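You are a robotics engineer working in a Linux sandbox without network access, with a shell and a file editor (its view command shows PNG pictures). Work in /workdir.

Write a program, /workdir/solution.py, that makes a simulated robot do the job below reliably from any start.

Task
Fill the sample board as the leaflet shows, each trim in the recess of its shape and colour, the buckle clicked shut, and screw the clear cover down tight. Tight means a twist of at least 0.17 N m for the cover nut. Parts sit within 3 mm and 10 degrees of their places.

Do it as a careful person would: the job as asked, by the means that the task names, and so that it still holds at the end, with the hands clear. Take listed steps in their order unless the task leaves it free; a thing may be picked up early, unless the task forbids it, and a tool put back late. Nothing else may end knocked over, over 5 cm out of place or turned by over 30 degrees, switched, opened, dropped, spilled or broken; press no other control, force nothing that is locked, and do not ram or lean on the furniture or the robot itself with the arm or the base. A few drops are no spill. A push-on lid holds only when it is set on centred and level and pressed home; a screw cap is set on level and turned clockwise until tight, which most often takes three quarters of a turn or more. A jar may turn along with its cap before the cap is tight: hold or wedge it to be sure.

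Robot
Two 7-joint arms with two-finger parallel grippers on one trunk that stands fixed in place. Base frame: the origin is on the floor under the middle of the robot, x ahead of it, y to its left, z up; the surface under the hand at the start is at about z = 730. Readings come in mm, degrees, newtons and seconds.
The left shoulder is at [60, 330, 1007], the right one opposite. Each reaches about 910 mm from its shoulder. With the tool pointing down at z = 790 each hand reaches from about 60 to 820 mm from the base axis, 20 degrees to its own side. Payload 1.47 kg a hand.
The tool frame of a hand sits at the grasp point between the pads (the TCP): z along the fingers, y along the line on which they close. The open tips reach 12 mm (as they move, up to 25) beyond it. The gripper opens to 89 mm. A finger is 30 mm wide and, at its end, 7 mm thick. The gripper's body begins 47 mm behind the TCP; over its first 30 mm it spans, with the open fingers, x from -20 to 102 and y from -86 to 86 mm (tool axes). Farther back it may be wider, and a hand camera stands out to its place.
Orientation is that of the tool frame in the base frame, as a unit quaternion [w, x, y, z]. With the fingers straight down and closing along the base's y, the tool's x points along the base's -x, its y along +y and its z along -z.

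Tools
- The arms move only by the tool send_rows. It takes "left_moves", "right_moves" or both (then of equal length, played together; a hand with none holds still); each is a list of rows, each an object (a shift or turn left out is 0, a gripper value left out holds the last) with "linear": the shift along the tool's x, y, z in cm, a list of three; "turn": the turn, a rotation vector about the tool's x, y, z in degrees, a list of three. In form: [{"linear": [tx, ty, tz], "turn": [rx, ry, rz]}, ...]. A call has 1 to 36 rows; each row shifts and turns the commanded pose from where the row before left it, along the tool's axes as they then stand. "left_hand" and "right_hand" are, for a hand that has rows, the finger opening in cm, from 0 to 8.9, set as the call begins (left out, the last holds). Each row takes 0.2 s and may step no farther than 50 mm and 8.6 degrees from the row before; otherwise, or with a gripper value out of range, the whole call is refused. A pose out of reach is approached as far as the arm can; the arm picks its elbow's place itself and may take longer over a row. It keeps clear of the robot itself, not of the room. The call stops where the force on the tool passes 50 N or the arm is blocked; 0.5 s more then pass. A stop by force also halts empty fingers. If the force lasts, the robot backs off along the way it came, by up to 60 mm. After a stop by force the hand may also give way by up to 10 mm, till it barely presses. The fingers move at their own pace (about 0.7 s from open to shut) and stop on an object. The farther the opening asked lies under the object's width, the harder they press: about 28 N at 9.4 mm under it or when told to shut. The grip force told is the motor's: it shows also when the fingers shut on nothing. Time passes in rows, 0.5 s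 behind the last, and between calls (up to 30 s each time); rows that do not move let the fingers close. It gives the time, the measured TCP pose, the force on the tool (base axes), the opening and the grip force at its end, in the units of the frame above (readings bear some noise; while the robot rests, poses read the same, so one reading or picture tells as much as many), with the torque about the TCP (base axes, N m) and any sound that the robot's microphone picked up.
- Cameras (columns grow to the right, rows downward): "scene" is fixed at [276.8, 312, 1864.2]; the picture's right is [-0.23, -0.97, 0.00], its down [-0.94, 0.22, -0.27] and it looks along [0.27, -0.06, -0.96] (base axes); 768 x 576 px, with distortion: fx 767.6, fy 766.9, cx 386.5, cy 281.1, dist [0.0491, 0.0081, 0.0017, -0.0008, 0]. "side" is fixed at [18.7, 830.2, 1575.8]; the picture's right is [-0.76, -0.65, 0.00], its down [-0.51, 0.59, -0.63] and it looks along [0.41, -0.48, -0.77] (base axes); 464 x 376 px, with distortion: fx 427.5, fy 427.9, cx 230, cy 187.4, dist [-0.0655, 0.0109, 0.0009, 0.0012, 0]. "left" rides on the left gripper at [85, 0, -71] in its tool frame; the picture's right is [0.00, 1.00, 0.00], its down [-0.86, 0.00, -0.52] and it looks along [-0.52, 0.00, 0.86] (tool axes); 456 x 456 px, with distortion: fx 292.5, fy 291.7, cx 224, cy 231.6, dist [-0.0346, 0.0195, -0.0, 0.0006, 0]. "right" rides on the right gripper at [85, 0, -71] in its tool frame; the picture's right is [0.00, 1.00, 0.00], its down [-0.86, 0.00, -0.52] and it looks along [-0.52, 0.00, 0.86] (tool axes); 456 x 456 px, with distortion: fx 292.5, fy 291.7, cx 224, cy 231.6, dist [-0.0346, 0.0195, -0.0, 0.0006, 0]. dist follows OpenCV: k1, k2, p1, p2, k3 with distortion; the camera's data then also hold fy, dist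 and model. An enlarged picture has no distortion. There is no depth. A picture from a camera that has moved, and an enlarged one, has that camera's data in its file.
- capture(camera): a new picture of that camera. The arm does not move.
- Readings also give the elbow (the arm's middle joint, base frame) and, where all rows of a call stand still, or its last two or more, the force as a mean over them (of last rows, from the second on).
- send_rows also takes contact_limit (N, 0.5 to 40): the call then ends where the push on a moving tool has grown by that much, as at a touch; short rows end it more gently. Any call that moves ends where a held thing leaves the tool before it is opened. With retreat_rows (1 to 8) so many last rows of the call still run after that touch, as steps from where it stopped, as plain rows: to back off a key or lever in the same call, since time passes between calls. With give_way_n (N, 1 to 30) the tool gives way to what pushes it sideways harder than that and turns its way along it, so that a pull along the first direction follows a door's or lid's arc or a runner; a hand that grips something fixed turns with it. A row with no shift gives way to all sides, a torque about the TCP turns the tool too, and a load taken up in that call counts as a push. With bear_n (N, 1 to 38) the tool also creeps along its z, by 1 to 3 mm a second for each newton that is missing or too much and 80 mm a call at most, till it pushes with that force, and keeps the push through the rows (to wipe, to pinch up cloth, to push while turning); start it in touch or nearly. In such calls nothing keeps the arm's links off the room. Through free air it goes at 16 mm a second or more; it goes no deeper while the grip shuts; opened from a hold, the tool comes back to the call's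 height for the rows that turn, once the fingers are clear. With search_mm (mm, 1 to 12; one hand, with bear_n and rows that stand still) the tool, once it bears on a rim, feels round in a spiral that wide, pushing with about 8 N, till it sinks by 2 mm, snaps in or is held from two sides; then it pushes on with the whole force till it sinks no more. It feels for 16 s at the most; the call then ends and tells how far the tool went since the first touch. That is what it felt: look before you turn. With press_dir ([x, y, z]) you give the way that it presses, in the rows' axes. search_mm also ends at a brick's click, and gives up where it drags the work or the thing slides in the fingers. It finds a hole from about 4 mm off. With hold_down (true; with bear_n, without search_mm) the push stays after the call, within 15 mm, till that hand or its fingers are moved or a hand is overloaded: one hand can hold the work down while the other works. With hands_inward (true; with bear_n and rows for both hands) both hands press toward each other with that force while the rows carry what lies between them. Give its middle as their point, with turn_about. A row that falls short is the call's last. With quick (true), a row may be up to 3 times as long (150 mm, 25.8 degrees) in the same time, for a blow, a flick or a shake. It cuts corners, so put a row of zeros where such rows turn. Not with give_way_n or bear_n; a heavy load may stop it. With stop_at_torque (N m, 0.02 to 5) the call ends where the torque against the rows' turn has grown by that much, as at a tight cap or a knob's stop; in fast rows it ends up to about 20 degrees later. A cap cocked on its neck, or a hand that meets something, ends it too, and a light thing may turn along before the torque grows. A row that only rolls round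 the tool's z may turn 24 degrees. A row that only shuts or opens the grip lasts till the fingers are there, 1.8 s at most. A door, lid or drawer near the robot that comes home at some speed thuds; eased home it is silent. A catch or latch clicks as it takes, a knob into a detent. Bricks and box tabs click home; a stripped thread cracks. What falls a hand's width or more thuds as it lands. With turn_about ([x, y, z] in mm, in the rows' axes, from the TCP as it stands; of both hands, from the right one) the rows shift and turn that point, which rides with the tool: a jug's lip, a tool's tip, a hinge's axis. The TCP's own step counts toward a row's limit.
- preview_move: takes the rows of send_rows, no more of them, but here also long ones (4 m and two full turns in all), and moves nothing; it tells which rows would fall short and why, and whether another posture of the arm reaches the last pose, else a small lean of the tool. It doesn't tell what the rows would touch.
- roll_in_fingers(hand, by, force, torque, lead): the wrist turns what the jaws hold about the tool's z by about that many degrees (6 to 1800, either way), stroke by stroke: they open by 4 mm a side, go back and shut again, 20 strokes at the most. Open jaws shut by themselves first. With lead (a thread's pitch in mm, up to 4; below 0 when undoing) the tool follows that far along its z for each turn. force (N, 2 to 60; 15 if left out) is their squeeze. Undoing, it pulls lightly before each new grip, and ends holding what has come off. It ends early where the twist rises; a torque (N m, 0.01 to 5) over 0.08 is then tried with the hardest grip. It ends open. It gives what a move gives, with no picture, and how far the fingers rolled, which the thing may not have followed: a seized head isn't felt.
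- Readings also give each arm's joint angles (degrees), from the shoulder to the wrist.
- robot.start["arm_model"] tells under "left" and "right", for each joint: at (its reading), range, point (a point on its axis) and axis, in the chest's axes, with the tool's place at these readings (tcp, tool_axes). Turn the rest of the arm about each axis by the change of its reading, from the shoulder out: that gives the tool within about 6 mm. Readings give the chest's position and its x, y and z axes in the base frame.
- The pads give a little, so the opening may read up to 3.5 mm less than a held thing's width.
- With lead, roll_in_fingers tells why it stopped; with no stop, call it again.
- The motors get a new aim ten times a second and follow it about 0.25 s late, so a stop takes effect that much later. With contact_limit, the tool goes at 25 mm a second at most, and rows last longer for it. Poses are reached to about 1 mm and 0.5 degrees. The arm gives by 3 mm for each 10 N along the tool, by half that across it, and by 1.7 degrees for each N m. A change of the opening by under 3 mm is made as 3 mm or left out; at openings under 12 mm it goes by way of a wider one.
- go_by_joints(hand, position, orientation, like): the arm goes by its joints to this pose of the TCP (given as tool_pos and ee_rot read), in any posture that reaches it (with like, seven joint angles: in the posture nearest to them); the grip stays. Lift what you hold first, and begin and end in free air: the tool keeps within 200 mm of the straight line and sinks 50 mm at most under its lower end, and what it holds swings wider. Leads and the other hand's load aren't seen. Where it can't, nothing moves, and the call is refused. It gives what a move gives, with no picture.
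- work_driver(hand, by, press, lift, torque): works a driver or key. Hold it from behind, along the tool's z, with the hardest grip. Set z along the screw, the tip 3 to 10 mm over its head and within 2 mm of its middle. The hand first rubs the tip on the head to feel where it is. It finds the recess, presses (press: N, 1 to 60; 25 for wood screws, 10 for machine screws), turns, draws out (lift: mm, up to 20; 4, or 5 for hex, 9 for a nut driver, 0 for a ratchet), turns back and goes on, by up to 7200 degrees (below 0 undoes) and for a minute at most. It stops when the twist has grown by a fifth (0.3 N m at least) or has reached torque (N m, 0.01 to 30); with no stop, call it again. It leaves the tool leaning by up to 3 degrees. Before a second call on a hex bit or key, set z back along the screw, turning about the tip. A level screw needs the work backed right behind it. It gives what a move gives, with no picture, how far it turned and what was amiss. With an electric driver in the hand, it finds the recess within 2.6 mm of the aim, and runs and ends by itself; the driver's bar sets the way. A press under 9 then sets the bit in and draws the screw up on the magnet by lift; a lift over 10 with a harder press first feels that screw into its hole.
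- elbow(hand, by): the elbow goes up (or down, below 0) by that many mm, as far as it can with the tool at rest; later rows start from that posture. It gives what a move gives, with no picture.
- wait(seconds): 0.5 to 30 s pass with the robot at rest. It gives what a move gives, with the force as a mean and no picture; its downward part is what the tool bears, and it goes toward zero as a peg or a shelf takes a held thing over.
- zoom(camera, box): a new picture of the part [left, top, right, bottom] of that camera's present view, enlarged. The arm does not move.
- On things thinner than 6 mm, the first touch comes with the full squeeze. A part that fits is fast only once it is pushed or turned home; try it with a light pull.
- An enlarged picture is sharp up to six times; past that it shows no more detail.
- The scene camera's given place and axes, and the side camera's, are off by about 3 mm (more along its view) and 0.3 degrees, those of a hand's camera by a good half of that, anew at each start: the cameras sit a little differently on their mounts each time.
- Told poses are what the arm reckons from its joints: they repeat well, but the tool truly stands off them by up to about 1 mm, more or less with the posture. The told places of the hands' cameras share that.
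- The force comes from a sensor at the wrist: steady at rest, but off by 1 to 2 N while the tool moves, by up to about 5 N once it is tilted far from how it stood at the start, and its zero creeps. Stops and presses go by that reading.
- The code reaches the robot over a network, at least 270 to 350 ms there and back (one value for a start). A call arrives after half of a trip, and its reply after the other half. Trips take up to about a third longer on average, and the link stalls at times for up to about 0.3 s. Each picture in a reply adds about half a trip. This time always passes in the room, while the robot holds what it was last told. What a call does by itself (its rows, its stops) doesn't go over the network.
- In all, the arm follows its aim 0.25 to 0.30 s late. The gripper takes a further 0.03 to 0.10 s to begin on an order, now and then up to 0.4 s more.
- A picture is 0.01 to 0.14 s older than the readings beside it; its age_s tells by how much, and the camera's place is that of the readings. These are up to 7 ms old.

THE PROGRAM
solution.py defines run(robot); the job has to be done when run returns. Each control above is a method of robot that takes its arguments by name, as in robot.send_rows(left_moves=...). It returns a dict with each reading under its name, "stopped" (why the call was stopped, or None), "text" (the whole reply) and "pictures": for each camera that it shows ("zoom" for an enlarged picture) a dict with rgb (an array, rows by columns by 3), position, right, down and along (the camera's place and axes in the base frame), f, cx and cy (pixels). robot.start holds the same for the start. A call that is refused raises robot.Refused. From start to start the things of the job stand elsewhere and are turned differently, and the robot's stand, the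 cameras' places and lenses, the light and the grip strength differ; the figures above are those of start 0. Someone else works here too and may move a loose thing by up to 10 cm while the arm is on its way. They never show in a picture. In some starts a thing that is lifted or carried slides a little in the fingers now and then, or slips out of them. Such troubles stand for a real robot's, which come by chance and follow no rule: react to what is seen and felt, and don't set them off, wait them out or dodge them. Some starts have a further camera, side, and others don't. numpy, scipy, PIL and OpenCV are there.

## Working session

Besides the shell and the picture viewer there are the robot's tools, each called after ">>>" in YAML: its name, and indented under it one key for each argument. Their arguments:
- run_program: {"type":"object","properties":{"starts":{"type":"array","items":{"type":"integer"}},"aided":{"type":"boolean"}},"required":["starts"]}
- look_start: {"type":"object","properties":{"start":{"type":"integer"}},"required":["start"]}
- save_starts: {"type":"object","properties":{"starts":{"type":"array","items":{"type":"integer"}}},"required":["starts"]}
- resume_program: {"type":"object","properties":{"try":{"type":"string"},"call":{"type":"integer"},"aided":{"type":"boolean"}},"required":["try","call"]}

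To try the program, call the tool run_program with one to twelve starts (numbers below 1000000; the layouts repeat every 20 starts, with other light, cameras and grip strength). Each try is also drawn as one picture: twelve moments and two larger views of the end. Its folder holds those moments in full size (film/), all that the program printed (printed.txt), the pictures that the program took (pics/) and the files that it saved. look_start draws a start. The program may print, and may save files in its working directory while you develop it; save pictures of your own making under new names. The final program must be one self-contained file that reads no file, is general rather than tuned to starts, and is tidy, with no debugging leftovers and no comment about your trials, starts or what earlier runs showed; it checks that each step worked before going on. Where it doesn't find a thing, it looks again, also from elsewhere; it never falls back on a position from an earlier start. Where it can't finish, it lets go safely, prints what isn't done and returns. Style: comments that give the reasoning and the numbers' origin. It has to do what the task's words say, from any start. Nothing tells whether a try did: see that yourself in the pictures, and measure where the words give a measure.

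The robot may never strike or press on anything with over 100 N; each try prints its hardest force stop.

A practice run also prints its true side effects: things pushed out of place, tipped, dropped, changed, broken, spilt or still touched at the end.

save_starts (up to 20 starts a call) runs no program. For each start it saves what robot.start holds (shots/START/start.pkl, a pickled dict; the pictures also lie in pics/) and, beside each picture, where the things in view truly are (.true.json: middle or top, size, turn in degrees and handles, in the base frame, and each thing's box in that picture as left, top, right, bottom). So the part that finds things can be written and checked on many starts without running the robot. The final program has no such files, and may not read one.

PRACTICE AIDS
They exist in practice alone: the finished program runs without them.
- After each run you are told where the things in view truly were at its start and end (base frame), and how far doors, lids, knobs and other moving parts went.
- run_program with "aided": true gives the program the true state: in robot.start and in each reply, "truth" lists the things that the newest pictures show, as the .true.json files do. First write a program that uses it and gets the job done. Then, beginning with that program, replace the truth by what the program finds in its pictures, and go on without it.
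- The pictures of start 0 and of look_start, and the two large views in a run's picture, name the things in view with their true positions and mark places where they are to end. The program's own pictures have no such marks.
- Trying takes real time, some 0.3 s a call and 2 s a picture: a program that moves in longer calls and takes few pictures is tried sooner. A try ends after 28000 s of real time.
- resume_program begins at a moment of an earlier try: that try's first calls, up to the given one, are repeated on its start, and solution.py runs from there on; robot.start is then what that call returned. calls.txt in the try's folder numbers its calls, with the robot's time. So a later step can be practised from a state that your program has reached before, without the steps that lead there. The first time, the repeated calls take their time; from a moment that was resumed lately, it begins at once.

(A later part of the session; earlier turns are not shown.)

>>> run_program:
  starts: [80,81,82,83,84,85,86,87,88,89,90,91]
  aided: false

```text
start 80: the program ran to its end; ended at 1688 s after 722 calls; force stops 0; side effects: none; picture: runs/032_start80/film.png
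truly, at the start (base frame, mm): sample rope lock middle [346.0, 138.0, 736.0], turned -75.0 degrees; sample rope lock middle [406.0, 9.0, 736.0], turned 149.0 degrees; sample rope lock middle [334.0, 34.0, 736.0], turned -130.0 degrees; sample rope lock middle [524.0, -184.0, 736.0], turned 56.0 degrees; sample rope lock middle [738.0, 49.0, 736.0], turned 119.0 degrees; narrow ladder buckle middle [508.0, -7.0, 753.0], turned -88.0 degrees; medium ladder buckle middle [510.0, -67.0, 753.0], turned -88.0 degrees; wide ladder buckle middle [506.0, 68.0, 753.0], turned -88.0 degrees; narrow strap ring middle [571.0, 79.0, 752.0], turned -88.0 degrees; medium strap ring middle [575.0, -66.0, 752.0], turned -88.0 degrees; wide strap ring middle [573.0, 9.0, 752.0], turned -88.0 degrees; barrel toggle middle [443.0, -93.0, 743.0], turned -92.0 degrees; barrel toggle middle [312.0, 226.0, 743.0], turned 136.0 degrees; barrel toggle middle [367.0, -145.0, 743.0], turned 98.0 degrees; buckle socket middle [396.0, -77.0, 737.0], turned 11.0 degrees; board cover middle [539.0, 604.0, 743.0], turned 3.0 degrees
truly, at the end (base frame, mm): sample rope lock middle [589.0, 399.0, 748.0], turned -90.0 degrees; sample rope lock middle [589.0, 351.0, 748.0], turned -90.0 degrees; sample rope lock middle [589.0, 300.0, 748.0], turned -90.0 degrees; sample rope lock middle [589.0, 250.0, 748.0], turned -90.0 degrees; sample rope lock middle [589.0, 200.0, 748.0], turned -90.0 degrees; narrow ladder buckle middle [528.0, 418.0, 746.0], turned -90.0 degrees; medium ladder buckle middle [527.0, 380.0, 746.0], turned -90.0 degrees; wide ladder buckle middle [527.0, 332.0, 746.0], turned -90.0 degrees; narrow strap ring middle [527.0, 278.0, 745.0], turned -90.0 degrees; medium strap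 ring middle [527.0, 237.0, 745.0], turned -90.0 degrees; wide strap ring middle [528.0, 189.0, 745.0], turned -90.0 degrees; barrel toggle middle [471.0, 337.0, 752.0], turned 65.0 degrees; barrel toggle middle [457.0, 366.0, 755.0], turned 93.0 degrees; barrel toggle middle [457.0, 328.0, 755.0], turned 91.0 degrees; buckle socket middle [457.0, 258.0, 749.0], turned 0.0 degrees; board cover middle [539.0, 604.0, 743.0], turned 3.0 degrees

start 81: the program ran to its end; ended at 1349 s after 666 calls; force stops 0; side effects: none; picture: runs/032_start81/film.png
truly, at the start (base frame, mm): sample rope lock middle [226.0, -8.0, 736.0], turned 114.0 degrees; sample rope lock middle [346.0, -264.0, 736.0], turned 96.0 degrees; sample rope lock middle [316.0, -168.0, 736.0], turned -29.0 degrees; sample rope lock middle [262.0, -337.0, 736.0], turned -152.0 degrees; sample rope lock middle [299.0, -57.0, 736.0], turned 68.0 degrees; narrow ladder buckle middle [417.0, -152.0, 753.0], turned -87.0 degrees; medium ladder buckle middle [420.0, -212.0, 753.0], turned -87.0 degrees; wide ladder buckle middle [412.0, -77.0, 753.0], turned -87.0 degrees; narrow strap ring middle [476.0, -63.0, 752.0], turned -87.0 degrees; medium strap ring middle [485.0, -208.0, 752.0], turned -87.0 degrees; wide strap ring middle [481.0, -133.0, 752.0], turned -87.0 degrees; barrel toggle middle [252.0, -137.0, 743.0], turned -36.0 degrees; barrel toggle middle [322.0, -27.0, 743.0], turned -14.0 degrees; barrel toggle middle [316.0, -239.0, 743.0], turned -150.0 degrees; buckle socket middle [244.0, -168.0, 737.0], turned 7.0 degrees; board cover middle [379.0, 447.0, 743.0], turned 3.0 degrees
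truly, at the end (base frame, mm): sample rope lock middle [489.0, 251.0, 748.0], turned -90.0 degrees; sample rope lock middle [489.0, 201.0, 748.0], turned -91.0 degrees; sample rope lock middle [489.0, 151.0, 748.0], turned -90.0 degrees; sample rope lock middle [488.0, 101.0, 748.0], turned -90.0 degrees; sample rope lock middle [487.0, 50.0, 748.0], turned -91.0 degrees; narrow ladder buckle middle [428.0, 269.0, 746.0], turned -91.0 degrees; medium ladder buckle middle [427.0, 231.0, 746.0], turned -90.0 degrees; wide ladder buckle middle [428.0, 184.0, 746.0], turned -90.0 degrees; narrow strap ring middle [427.0, 128.0, 745.0], turned -90.0 degrees; medium strap ring middle [427.0, 89.0, 745.0], turned -91.0 degrees; wide strap ring middle [427.0, 39.0, 745.0], turned -90.0 degrees; barrel toggle middle [357.0, 255.0, 755.0], turned -90.0 degrees; barrel toggle middle [357.0, 217.0, 755.0], turned -86.0 degrees; barrel toggle middle [357.0, 179.0, 755.0], turned 87.0 degrees; buckle socket middle [357.0, 109.0, 749.0], turned 0.0 degrees; board cover middle [415.0, 150.0, 783.0], turned 90.0 degrees

start 82: the program ran to its end; ended at 1582 s after 788 calls; force stops 0; side effects: none; picture: runs/032_start82/film.png
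truly, at the start (base frame, mm): sample rope lock middle [261.0, -213.0, 736.0], turned 34.0 degrees; sample rope lock middle [223.0, 212.0, 736.0], turned 153.0 degrees; sample rope lock middle [250.0, -35.0, 736.0], turned -179.0 degrees; sample rope lock middle [247.0, 97.0, 736.0], turned 161.0 degrees; sample rope lock middle [316.0, -100.0, 736.0], turned -66.0 degrees; narrow ladder buckle middle [402.0, -58.0, 753.0], turned -85.0 degrees; medium ladder buckle middle [407.0, -117.0, 753.0], turned -85.0 degrees; wide ladder buckle middle [396.0, 17.0, 753.0], turned -85.0 degrees; narrow strap ring middle [460.0, 32.0, 752.0], turned -85.0 degrees; medium strap ring middle [472.0, -112.0, 752.0], turned -85.0 degrees; wide strap ring middle [466.0, -38.0, 752.0], turned -85.0 degrees; barrel toggle middle [567.0, -89.0, 743.0], turned -72.0 degrees; barrel toggle middle [590.0, -168.0, 743.0], turned 56.0 degrees; barrel toggle middle [339.0, -202.0, 743.0], turned -142.0 degrees; buckle socket middle [238.0, -114.0, 737.0], turned -18.0 degrees; board cover middle [414.0, 539.0, 743.0], turned 5.0 degrees
truly, at the end (base frame, mm): sample rope lock middle [488.0, 375.0, 748.0], turned -91.0 degrees; sample rope lock middle [488.0, 324.0, 748.0], turned -91.0 degrees; sample rope lock middle [487.0, 274.0, 748.0], turned -90.0 degrees; sample rope lock middle [487.0, 225.0, 748.0], turned -91.0 degrees; sample rope lock middle [486.0, 174.0, 748.0], turned -90.0 degrees; narrow ladder buckle middle [426.0, 393.0, 746.0], turned -91.0 degrees; medium ladder buckle middle [426.0, 355.0, 746.0], turned -90.0 degrees; wide ladder buckle middle [426.0, 308.0, 746.0], turned -91.0 degrees; narrow strap ring middle [426.0, 252.0, 745.0], turned -90.0 degrees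; medium strap ring middle [425.0, 213.0, 745.0], turned -91.0 degrees; wide strap ring middle [425.0, 164.0, 745.0], turned -91.0 degrees; barrel toggle middle [356.0, 379.0, 755.0], turned -91.0 degrees; barrel toggle middle [356.0, 341.0, 755.0], turned -93.0 degrees; barrel toggle middle [356.0, 303.0, 755.0], turned 90.0 degrees; buckle socket middle [356.0, 234.0, 749.0], turned 0.0 degrees; board cover middle [414.0, 275.0, 783.0], turned 90.0 degrees

start 83: the program ran to its end; ended at 1404 s after 718 calls; force stops 0; side effects: none; picture: runs/032_start83/film.png
truly, at the start (base frame, mm): sample rope lock middle [480.0, -216.0, 736.0], turned 80.0 degrees; sample rope lock middle [361.0, -212.0, 736.0], turned 128.0 degrees; sample rope lock middle [223.0, 120.0, 736.0], turned 125.0 degrees; sample rope lock middle [275.0, -242.0, 736.0], turned 48.0 degrees; sample rope lock middle [240.0, 24.0, 736.0], turned 55.0 degrees; narrow ladder buckle middle [394.0, -40.0, 753.0], turned -94.0 degrees; medium ladder buckle middle [390.0, -100.0, 753.0], turned -94.0 degrees; wide ladder buckle middle [399.0, 34.0, 753.0], turned -94.0 degrees; narrow strap ring middle [464.0, 40.0, 752.0], turned -94.0 degrees; medium strap ring middle [454.0, -105.0, 752.0], turned -94.0 degrees; wide strap ring middle [460.0, -30.0, 752.0], turned -94.0 degrees; barrel toggle middle [256.0, -10.0, 743.0], turned -154.0 degrees; barrel toggle middle [613.0, -92.0, 743.0], turned -45.0 degrees; barrel toggle middle [580.0, 53.0, 743.0], turned -180.0 degrees; buckle socket middle [247.0, -130.0, 737.0], turned -14.0 degrees; board cover middle [421.0, 539.0, 743.0], turned -7.0 degrees
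truly, at the end (base frame, mm): sample rope lock middle [487.0, 350.0, 748.0], turned -90.0 degrees; sample rope lock middle [487.0, 300.0, 748.0], turned -90.0 degrees; sample rope lock middle [487.0, 250.0, 748.0], turned -90.0 degrees; sample rope lock middle [487.0, 200.0, 748.0], turned -89.0 degrees; sample rope lock middle [487.0, 151.0, 748.0], turned -90.0 degrees; narrow ladder buckle middle [426.0, 369.0, 746.0], turned -90.0 degrees; medium ladder buckle middle [426.0, 331.0, 746.0], turned -90.0 degrees; wide ladder buckle middle [425.0, 284.0, 746.0], turned -90.0 degrees; narrow strap ring middle [425.0, 228.0, 745.0], turned -90.0 degrees; medium strap ring middle [426.0, 188.0, 745.0], turned -89.0 degrees; wide strap ring middle [425.0, 140.0, 745.0], turned -89.0 degrees; barrel toggle middle [356.0, 354.0, 755.0], turned 87.0 degrees; barrel toggle middle [355.0, 317.0, 755.0], turned -90.0 degrees; barrel toggle middle [355.0, 279.0, 755.0], turned 89.0 degrees; buckle socket middle [356.0, 209.0, 749.0], turned 0.0 degrees; board cover middle [413.0, 251.0, 783.0], turned -90.0 degrees

start 84: the program ran to its end; ended at 1556 s after 755 calls; force stops 0; side effects: none; picture: runs/032_start84/film.png
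truly, at the start (base frame, mm): sample rope lock middle [402.0, 140.0, 736.0], turned -158.0 degrees; sample rope lock middle [759.0, -119.0, 736.0], turned 90.0 degrees; sample rope lock middle [398.0, -37.0, 736.0], turned -20.0 degrees; sample rope lock middle [375.0, 33.0, 736.0], turned 88.0 degrees; sample rope lock middle [540.0, -222.0, 736.0], turned 86.0 degrees; narrow ladder buckle middle [545.0, -50.0, 753.0], turned -90.0 degrees; medium ladder buckle middle [545.0, -110.0, 753.0], turned -90.0 degrees; wide ladder buckle middle [545.0, 25.0, 753.0], turned -90.0 degrees; narrow strap ring middle [610.0, 35.0, 752.0], turned -90.0 degrees; medium strap ring middle [610.0, -110.0, 752.0], turned -90.0 degrees; wide strap ring middle [610.0, -35.0, 752.0], turned -90.0 degrees; barrel toggle middle [465.0, 32.0, 743.0], turned -107.0 degrees; barrel toggle middle [390.0, 83.0, 743.0], turned 49.0 degrees; barrel toggle middle [496.0, -79.0, 743.0], turned -99.0 degrees; buckle socket middle [420.0, -154.0, 737.0], turned 16.0 degrees; board cover middle [584.0, 568.0, 743.0], turned 1.0 degrees
truly, at the end (base frame, mm): sample rope lock middle [638.0, 350.0, 748.0], turned -90.0 degrees; sample rope lock middle [638.0, 300.0, 748.0], turned -91.0 degrees; sample rope lock middle [638.0, 250.0, 748.0], turned -89.0 degrees; sample rope lock middle [638.0, 200.0, 748.0], turned -90.0 degrees; sample rope lock middle [638.0, 150.0, 748.0], turned -90.0 degrees; narrow ladder buckle middle [577.0, 368.0, 746.0], turned -89.0 degrees; medium ladder buckle middle [576.0, 330.0, 746.0], turned -89.0 degrees; wide ladder buckle middle [577.0, 283.0, 746.0], turned -90.0 degrees; narrow strap ring middle [576.0, 227.0, 745.0], turned -90.0 degrees; medium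 strap ring middle [576.0, 187.0, 745.0], turned -91.0 degrees; wide strap ring middle [577.0, 138.0, 745.0], turned -92.0 degrees; barrel toggle middle [506.0, 353.0, 755.0], turned 90.0 degrees; barrel toggle middle [507.0, 315.0, 755.0], turned 88.0 degrees; barrel toggle middle [506.0, 278.0, 755.0], turned 92.0 degrees; buckle socket middle [507.0, 207.0, 749.0], turned 0.0 degrees; board cover middle [565.0, 249.0, 783.0], turned 90.0 degrees

start 85: the program ran to its end; ended at 1791 s after 906 calls; force stops 0; side effects: none; picture: runs/032_start85/film.png
truly, at the start (base frame, mm): sample rope lock middle [361.0, -44.0, 736.0], turned -135.0 degrees; sample rope lock middle [326.0, 63.0, 736.0], turned -172.0 degrees; sample rope lock middle [367.0, -134.0, 736.0], turned 176.0 degrees; sample rope lock middle [347.0, -328.0, 736.0], turned 75.0 degrees; sample rope lock middle [598.0, -341.0, 736.0], turned -168.0 degrees; narrow ladder buckle middle [476.0, -148.0, 753.0], turned -89.0 degrees; medium ladder buckle middle [477.0, -208.0, 753.0], turned -89.0 degrees; wide ladder buckle middle [476.0, -73.0, 753.0], turned -89.0 degrees; narrow strap ring middle [541.0, -62.0, 752.0], turned -89.0 degrees; medium strap ring middle [542.0, -207.0, 752.0], turned -89.0 degrees; wide strap ring middle [541.0, -132.0, 752.0], turned -89.0 degrees; barrel toggle middle [672.0, 177.0, 743.0], turned 80.0 degrees; barrel toggle middle [678.0, 98.0, 743.0], turned 117.0 degrees; barrel toggle middle [679.0, -237.0, 743.0], turned 79.0 degrees; buckle socket middle [334.0, -211.0, 737.0], turned 1.0 degrees; board cover middle [486.0, 461.0, 743.0], turned -15.0 degrees
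truly, at the end (base frame, mm): sample rope lock middle [588.0, 253.0, 748.0], turned -90.0 degrees; sample rope lock middle [589.0, 202.0, 748.0], turned -90.0 degrees; sample rope lock middle [589.0, 152.0, 748.0], turned -90.0 degrees; sample rope lock middle [588.0, 103.0, 748.0], turned -90.0 degrees; sample rope lock middle [588.0, 53.0, 748.0], turned -90.0 degrees; narrow ladder buckle middle [526.0, 271.0, 746.0], turned -90.0 degrees; medium ladder buckle middle [527.0, 233.0, 746.0], turned -90.0 degrees; wide ladder buckle middle [527.0, 185.0, 746.0], turned -90.0 degrees; narrow strap ring middle [527.0, 130.0, 745.0], turned -90.0 degrees; medium strap ring middle [527.0, 90.0, 745.0], turned -89.0 degrees; wide strap ring middle [526.0, 41.0, 745.0], turned -90.0 degrees; barrel toggle middle [457.0, 256.0, 755.0], turned -87.0 degrees; barrel toggle middle [457.0, 218.0, 755.0], turned -90.0 degrees; barrel toggle middle [456.0, 180.0, 755.0], turned 92.0 degrees; buckle socket middle [456.0, 111.0, 749.0], turned 0.0 degrees; board cover middle [515.0, 152.0, 783.0], turned -90.0 degrees

start 86: the program ran to its end; ended at 1708 s after 804 calls; force stops 0; side effects: none; picture: runs/032_start86/film.png
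truly, at the start (base frame, mm): sample rope lock middle [339.0, -37.0, 736.0], turned 124.0 degrees; sample rope lock middle [362.0, -398.0, 736.0], turned -85.0 degrees; sample rope lock middle [393.0, -133.0, 736.0], turned -89.0 degrees; sample rope lock middle [444.0, -255.0, 736.0], turned -104.0 degrees; sample rope lock middle [523.0, -359.0, 736.0], turned -11.0 degrees; narrow ladder buckle middle [531.0, -198.0, 753.0], turned -89.0 degrees; medium ladder buckle middle [531.0, -258.0, 753.0], turned -89.0 degrees; wide ladder buckle middle [530.0, -123.0, 753.0], turned -89.0 degrees; narrow strap ring middle [594.0, -113.0, 752.0], turned -89.0 degrees; medium strap ring middle [596.0, -258.0, 752.0], turned -89.0 degrees; wide strap ring middle [595.0, -183.0, 752.0], turned -89.0 degrees; barrel toggle middle [331.0, -245.0, 757.0], turned -143.0 degrees; barrel toggle middle [304.0, -119.0, 743.0], turned 79.0 degrees; barrel toggle middle [670.0, -159.0, 755.0], turned 40.0 degrees; buckle socket middle [325.0, -230.0, 737.0], turned -8.0 degrees; board cover middle [552.0, 429.0, 743.0], turned 0.0 degrees
truly, at the end (base frame, mm): sample rope lock middle [589.0, 201.0, 748.0], turned -90.0 degrees; sample rope lock middle [588.0, 150.0, 748.0], turned -90.0 degrees; sample rope lock middle [589.0, 100.0, 748.0], turned -90.0 degrees; sample rope lock middle [588.0, 50.0, 748.0], turned -91.0 degrees; sample rope lock middle [589.0, 0.0, 748.0], turned -90.0 degrees; narrow ladder buckle middle [526.0, 219.0, 746.0], turned -90.0 degrees; medium ladder buckle middle [527.0, 181.0, 746.0], turned -90.0 degrees; wide ladder buckle middle [527.0, 134.0, 746.0], turned -90.0 degrees; narrow strap ring middle [527.0, 78.0, 745.0], turned -90.0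 degrees; medium strap ring middle [527.0, 39.0, 745.0], turned -90.0 degrees; wide strap ring middle [527.0, -11.0, 745.0], turned -90.0 degrees; barrel toggle middle [457.0, 204.0, 755.0], turned -89.0 degrees; barrel toggle middle [457.0, 166.0, 755.0], turned -91.0 degrees; barrel toggle middle [456.0, 128.0, 755.0], turned -90.0 degrees; buckle socket middle [457.0, 59.0, 749.0], turned 0.0 degrees; board cover middle [515.0, 100.0, 783.0], turned 90.0 degrees

start 87: the program ran to its end; ended at 1727 s after 849 calls; force stops 0; side effects: none; picture: runs/032_start87/film.png
truly, at the start (base frame, mm): sample rope lock middle [396.0, -33.0, 736.0], turned 30.0 degrees; sample rope lock middle [389.0, -217.0, 736.0], turned -79.0 degrees; sample rope lock middle [623.0, -250.0, 736.0], turned 176.0 degrees; sample rope lock middle [759.0, -58.0, 736.0], turned -76.0 degrees; sample rope lock middle [466.0, -126.0, 736.0], turned -34.0 degrees; narrow ladder buckle middle [545.0, -50.0, 753.0], turned -90.0 degrees; medium ladder buckle middle [545.0, -110.0, 753.0], turned -90.0 degrees; wide ladder buckle middle [545.0, 25.0, 753.0], turned -90.0 degrees; narrow strap ring middle [610.0, 35.0, 752.0], turned -90.0 degrees; medium strap ring middle [610.0, -110.0, 752.0], turned -90.0 degrees; wide strap ring middle [610.0, -35.0, 752.0], turned -90.0 degrees; barrel toggle middle [722.0, -14.0, 738.0], turned 111.0 degrees; barrel toggle middle [392.0, 153.0, 743.0], turned 178.0 degrees; barrel toggle middle [717.0, 279.0, 743.0], turned 10.0 degrees; buckle socket middle [384.0, -132.0, 737.0], turned -7.0 degrees; board cover middle [528.0, 563.0, 743.0], turned -4.0 degrees
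truly, at the end (base frame, mm): sample rope lock middle [638.0, 350.0, 748.0], turned -89.0 degrees; sample rope lock middle [638.0, 300.0, 748.0], turned -90.0 degrees; sample rope lock middle [637.0, 250.0, 748.0], turned -90.0 degrees; sample rope lock middle [638.0, 200.0, 748.0], turned -90.0 degrees; sample rope lock middle [639.0, 149.0, 748.0], turned -90.0 degrees; narrow ladder buckle middle [575.0, 368.0, 746.0], turned -90.0 degrees; medium ladder buckle middle [576.0, 329.0, 746.0], turned -90.0 degrees; wide ladder buckle middle [576.0, 282.0, 746.0], turned -90.0 degrees; narrow strap ring middle [576.0, 228.0, 745.0], turned -89.0 degrees; medium strap ring middle [577.0, 187.0, 745.0], turned -90.0 degrees; wide strap ring middle [577.0, 138.0, 745.0], turned -89.0 degrees; barrel toggle middle [505.0, 353.0, 755.0], turned 90.0 degrees; barrel toggle middle [506.0, 315.0, 755.0], turned 90.0 degrees; barrel toggle middle [506.0, 277.0, 755.0], turned -88.0 degrees; buckle socket middle [506.0, 207.0, 749.0], turned 1.0 degrees; board cover middle [565.0, 249.0, 783.0], turned -90.0 degrees

start 88: the program ran to its end; ended at 1505 s after 740 calls; force stops 0; side effects: none; picture: runs/032_start88/film.png
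truly, at the start (base frame, mm): sample rope lock middle [415.0, -305.0, 736.0], turned 98.0 degrees; sample rope lock middle [237.0, -114.0, 736.0], turned -59.0 degrees; sample rope lock middle [314.0, -109.0, 736.0], turned 80.0 degrees; sample rope lock middle [594.0, -242.0, 736.0], turned -166.0 degrees; sample rope lock middle [318.0, -318.0, 736.0], turned -100.0 degrees; narrow ladder buckle middle [395.0, -150.0, 753.0], turned -90.0 degrees; medium ladder buckle middle [395.0, -210.0, 753.0], turned -90.0 degrees; wide ladder buckle middle [395.0, -75.0, 753.0], turned -90.0 degrees; narrow strap ring middle [460.0, -65.0, 752.0], turned -90.0 degrees; medium strap ring middle [460.0, -210.0, 752.0], turned -90.0 degrees; wide strap ring middle [460.0, -135.0, 752.0], turned -90.0 degrees; barrel toggle middle [604.0, -137.0, 743.0], turned -115.0 degrees; barrel toggle middle [569.0, -23.0, 743.0], turned 74.0 degrees; barrel toggle middle [283.0, -218.0, 743.0], turned 95.0 degrees; buckle socket middle [236.0, -203.0, 737.0], turned 1.0 degrees; board cover middle [392.0, 513.0, 743.0], turned -35.0 degrees
truly, at the end (base frame, mm): sample rope lock middle [489.0, 249.0, 748.0], turned -90.0 degrees; sample rope lock middle [489.0, 199.0, 748.0], turned -90.0 degrees; sample rope lock middle [489.0, 149.0, 748.0], turned -90.0 degrees; sample rope lock middle [490.0, 100.0, 748.0], turned -91.0 degrees; sample rope lock middle [489.0, 50.0, 748.0], turned -89.0 degrees; narrow ladder buckle middle [428.0, 268.0, 746.0], turned -90.0 degrees; medium ladder buckle middle [428.0, 230.0, 746.0], turned -90.0 degrees; wide ladder buckle middle [428.0, 183.0, 746.0], turned -90.0 degrees; narrow strap ring middle [428.0, 128.0, 745.0], turned -90.0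 degrees; medium strap ring middle [428.0, 88.0, 745.0], turned -90.0 degrees; wide strap ring middle [428.0, 39.0, 745.0], turned -90.0 degrees; barrel toggle middle [358.0, 254.0, 755.0], turned 89.0 degrees; barrel toggle middle [358.0, 216.0, 755.0], turned -92.0 degrees; barrel toggle middle [357.0, 178.0, 755.0], turned -90.0 degrees; buckle socket middle [358.0, 108.0, 749.0], turned 1.0 degrees; board cover middle [416.0, 150.0, 783.0], turned -90.0 degrees

start 89: the program ran to its end; ended at 1500 s after 763 calls; force stops 0; side effects: none; picture: runs/032_start89/film.png
truly, at the start (base frame, mm): sample rope lock middle [238.0, 138.0, 736.0], turned -117.0 degrees; sample rope lock middle [325.0, 40.0, 736.0], turned 23.0 degrees; sample rope lock middle [228.0, 33.0, 736.0], turned -139.0 degrees; sample rope lock middle [238.0, -171.0, 736.0], turned -9.0 degrees; sample rope lock middle [418.0, -244.0, 736.0], turned -71.0 degrees; narrow ladder buckle middle [397.0, -44.0, 753.0], turned -91.0 degrees; medium ladder buckle middle [397.0, -104.0, 753.0], turned -91.0 degrees; wide ladder buckle middle [398.0, 31.0, 753.0], turned -91.0 degrees; narrow strap ring middle [463.0, 40.0, 752.0], turned -91.0 degrees; medium strap ring middle [462.0, -105.0, 752.0], turned -91.0 degrees; wide strap ring middle [463.0, -30.0, 752.0], turned -91.0 degrees; barrel toggle middle [296.0, -177.0, 743.0], turned -114.0 degrees; barrel toggle middle [519.0, -197.0, 743.0], turned -3.0 degrees; barrel toggle middle [521.0, 62.0, 755.0], turned 161.0 degrees; buckle socket middle [230.0, -65.0, 737.0], turned -20.0 degrees; board cover middle [377.0, 620.0, 743.0], turned 61.0 degrees
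truly, at the end (base frame, mm): sample rope lock middle [488.0, 351.0, 748.0], turned -90.0 degrees; sample rope lock middle [489.0, 301.0, 748.0], turned -90.0 degrees; sample rope lock middle [489.0, 251.0, 748.0], turned -90.0 degrees; sample rope lock middle [488.0, 201.0, 748.0], turned -90.0 degrees; sample rope lock middle [487.0, 150.0, 748.0], turned -90.0 degrees; narrow ladder buckle middle [427.0, 370.0, 746.0], turned -90.0 degrees; medium ladder buckle middle [427.0, 332.0, 746.0], turned -90.0 degrees; wide ladder buckle middle [427.0, 284.0, 746.0], turned -90.0 degrees; narrow strap ring middle [426.0, 229.0, 745.0], turned -90.0 degrees; medium strap ring middle [426.0, 189.0, 745.0], turned -90.0 degrees; wide strap ring middle [426.0, 140.0, 745.0], turned -90.0 degrees; barrel toggle middle [356.0, 355.0, 755.0], turned 89.0 degrees; barrel toggle middle [357.0, 317.0, 755.0], turned -90.0 degrees; barrel toggle middle [356.0, 280.0, 755.0], turned 90.0 degrees; buckle socket middle [357.0, 210.0, 749.0], turned 0.0 degrees; board cover middle [414.0, 251.0, 783.0], turned 90.0 degrees

start 90: the program ran to its end; ended at 1946 s after 938 calls; force stops 0; side effects: none; picture: runs/032_start90/film.png
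truly, at the start (base frame, mm): sample rope lock middle [298.0, 98.0, 736.0], turned -44.0 degrees; sample rope lock middle [331.0, -97.0, 736.0], turned -115.0 degrees; sample rope lock middle [358.0, -363.0, 736.0], turned -9.0 degrees; sample rope lock middle [448.0, -324.0, 736.0], turned 16.0 degrees; sample rope lock middle [665.0, -94.0, 736.0], turned -70.0 degrees; narrow ladder buckle middle [445.0, -150.0, 753.0], turned -90.0 degrees; medium ladder buckle middle [445.0, -210.0, 753.0], turned -90.0 degrees; wide ladder buckle middle [445.0, -75.0, 753.0], turned -90.0 degrees; narrow strap ring middle [510.0, -65.0, 752.0], turned -90.0 degrees; medium strap ring middle [510.0, -210.0, 752.0], turned -90.0 degrees; wide strap ring middle [510.0, -135.0, 752.0], turned -90.0 degrees; barrel toggle middle [666.0, -185.0, 743.0], turned 121.0 degrees; barrel toggle middle [652.0, -250.0, 743.0], turned -88.0 degrees; barrel toggle middle [308.0, 45.0, 743.0], turned 113.0 degrees; buckle socket middle [264.0, -200.0, 737.0], turned -3.0 degrees; board cover middle [436.0, 491.0, 742.0], turned -23.0 degrees
truly, at the end (base frame, mm): sample rope lock middle [539.0, 253.0, 748.0], turned -89.0 degrees; sample rope lock middle [539.0, 203.0, 748.0], turned -91.0 degrees; sample rope lock middle [538.0, 154.0, 748.0], turned -90.0 degrees; sample rope lock middle [539.0, 103.0, 748.0], turned -90.0 degrees; sample rope lock middle [538.0, 54.0, 748.0], turned -90.0 degrees; narrow ladder buckle middle [478.0, 272.0, 746.0], turned -90.0 degrees; medium ladder buckle middle [477.0, 234.0, 746.0], turned -90.0 degrees; wide ladder buckle middle [478.0, 187.0, 746.0], turned -90.0 degrees; narrow strap ring middle [477.0, 132.0, 745.0], turned -90.0 degrees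; medium strap ring middle [477.0, 92.0, 745.0], turned -89.0 degrees; wide strap ring middle [477.0, 42.0, 745.0], turned -90.0 degrees; barrel toggle middle [408.0, 257.0, 755.0], turned -89.0 degrees; barrel toggle middle [408.0, 219.0, 755.0], turned -88.0 degrees; barrel toggle middle [407.0, 181.0, 755.0], turned 89.0 degrees; buckle socket middle [408.0, 112.0, 749.0], turned 0.0 degrees; board cover middle [466.0, 154.0, 783.0], turned -90.0 degrees

start 91: the program ran to its end; ended at 1521 s after 766 calls; force stops 0; side effects: none; picture: runs/032_start91/film.png
truly, at the start (base frame, mm): sample rope lock middle [228.0, -37.0, 736.0], turned -157.0 degrees; sample rope lock middle [334.0, -82.0, 736.0], turned 1.0 degrees; sample rope lock middle [268.0, 48.0, 736.0], turned 90.0 degrees; sample rope lock middle [313.0, -336.0, 736.0], turned -160.0 degrees; sample rope lock middle [329.0, -149.0, 736.0], turned 121.0 degrees; narrow ladder buckle middle [402.0, -150.0, 753.0], turned -91.0 degrees; medium ladder buckle middle [401.0, -210.0, 753.0], turned -91.0 degrees; wide ladder buckle middle [403.0, -75.0, 753.0], turned -91.0 degrees; narrow strap ring middle [468.0, -66.0, 752.0], turned -91.0 degrees; medium strap ring middle [466.0, -211.0, 752.0], turned -91.0 degrees; wide strap ring middle [467.0, -136.0, 752.0], turned -91.0 degrees; barrel toggle middle [613.0, -213.0, 743.0], turned 149.0 degrees; barrel toggle middle [286.0, -269.0, 743.0], turned -70.0 degrees; barrel toggle middle [590.0, -131.0, 743.0], turned 107.0 degrees; buckle socket middle [215.0, -113.0, 737.0], turned -2.0 degrees; board cover middle [453.0, 517.0, 743.0], turned 164.0 degrees
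truly, at the end (base frame, mm): sample rope lock middle [487.0, 250.0, 748.0], turned -90.0 degrees; sample rope lock middle [487.0, 200.0, 748.0], turned -91.0 degrees; sample rope lock middle [488.0, 149.0, 748.0], turned -91.0 degrees; sample rope lock middle [487.0, 99.0, 748.0], turned -90.0 degrees; sample rope lock middle [487.0, 50.0, 748.0], turned -90.0 degrees; narrow ladder buckle middle [426.0, 268.0, 746.0], turned -90.0 degrees; medium ladder buckle middle [426.0, 230.0, 746.0], turned -91.0 degrees; wide ladder buckle middle [426.0, 182.0, 746.0], turned -90.0 degrees; narrow strap ring middle [426.0, 127.0, 745.0], turned -90.0 degrees; medium strap ring middle [426.0, 87.0, 745.0], turned -91.0 degrees; wide strap ring middle [426.0, 39.0, 745.0], turned -90.0 degrees; barrel toggle middle [356.0, 254.0, 755.0], turned -93.0 degrees; barrel toggle middle [356.0, 216.0, 755.0], turned -88.0 degrees; barrel toggle middle [356.0, 177.0, 755.0], turned 90.0 degrees; buckle socket middle [355.0, 108.0, 749.0], turned 0.0 degrees; board cover middle [414.0, 149.0, 783.0], turned 90.0 degrees
```

```bash
cd /workdir && cp -r src dev/src_032 && ls && cat dev/su.sh dev/l2.sh && dev/su.sh 032 2>&1 | cut -c1-220 | head -80
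```

```text
dev
pics
runs
shots
solution.py
src
start0
#!/bin/bash
# per thing: counts of setback kinds
for f in /workdir/runs/$1*/log.txt; do echo "== $(basename $(dirname $f))"; grep "PRINT" $f | sed -E 's/^ *([0-9]+) +[0-9]+ !! PRINT (Setback with the )?/\1|/' | awk -F'|' '{k=$2; if(!(k in n)){o[++m]=k; f[k]=$1} n[k]++} END{for(i=1;i<=m;i++) print f[o[i]], n[o[i]]"x", o[i]}' | grep -vE "^[0-9]+ 1x .*has slipped" | sed -E 's/: the [0-9a-z ]*(lock|ring|buckle|socket|plug|toggle|nut) (is|has)/: \2/' | cut -c1-130; grep "force on the tool passed" $f | cut -c1-120; done
#!/bin/bash
# usage: l2.sh run_start from to [width]
sed 's/  */ /g; s/\[ /[/g; s/ \]/]/g; s/np.float64//g; s/array//g' /workdir/runs/$1/log.txt | awk -v a=$2 -v b=$3 '$1>=a && $1<=b' | grep -v -E "set out|track|elbow|PRINT" | sed 's/survey.*missing/survey/' | cut -c1-${4:-170}
== 032_start80
338 1x orange toggle: is not where it was.
395 10x orange toggle: is where no hand can get at it.
722 1x Not done: orange toggle, cover, far cover nut, near cover nut.
== 032_start81
666 1x The board is filled and its cover is tight.
== 032_start82
382 1x purple toggle: is not where it was.
788 1x The board is filled and its cover is tight.
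== 032_start83
718 1x The board is filled and its cover is tight.
== 032_start84
755 1x The board is filled and its cover is tight.
== 032_start85
906 1x The board is filled and its cover is tight.
== 032_start86
48 1x blue rope lock: is not where it was.
804 1x The board is filled and its cover is tight.
== 032_start87
170 1x white rope lock: is not where it was.
546 1x cover: the left hand did not get where it should.
849 1x The board is filled and its cover is tight.
== 032_start88
72 1x green rope lock: is not where it was.
553 1x The far cover nut binds too early; turning it back.
740 1x The board is filled and its cover is tight.
== 032_start89
148 1x red rope lock: is not where it was.
763 1x The board is filled and its cover is tight.
== 032_start90
91 1x green rope lock: is not where it was.
938 1x The board is filled and its cover is tight.
== 032_start91
766 1x The board is filled and its cover is tight.
```

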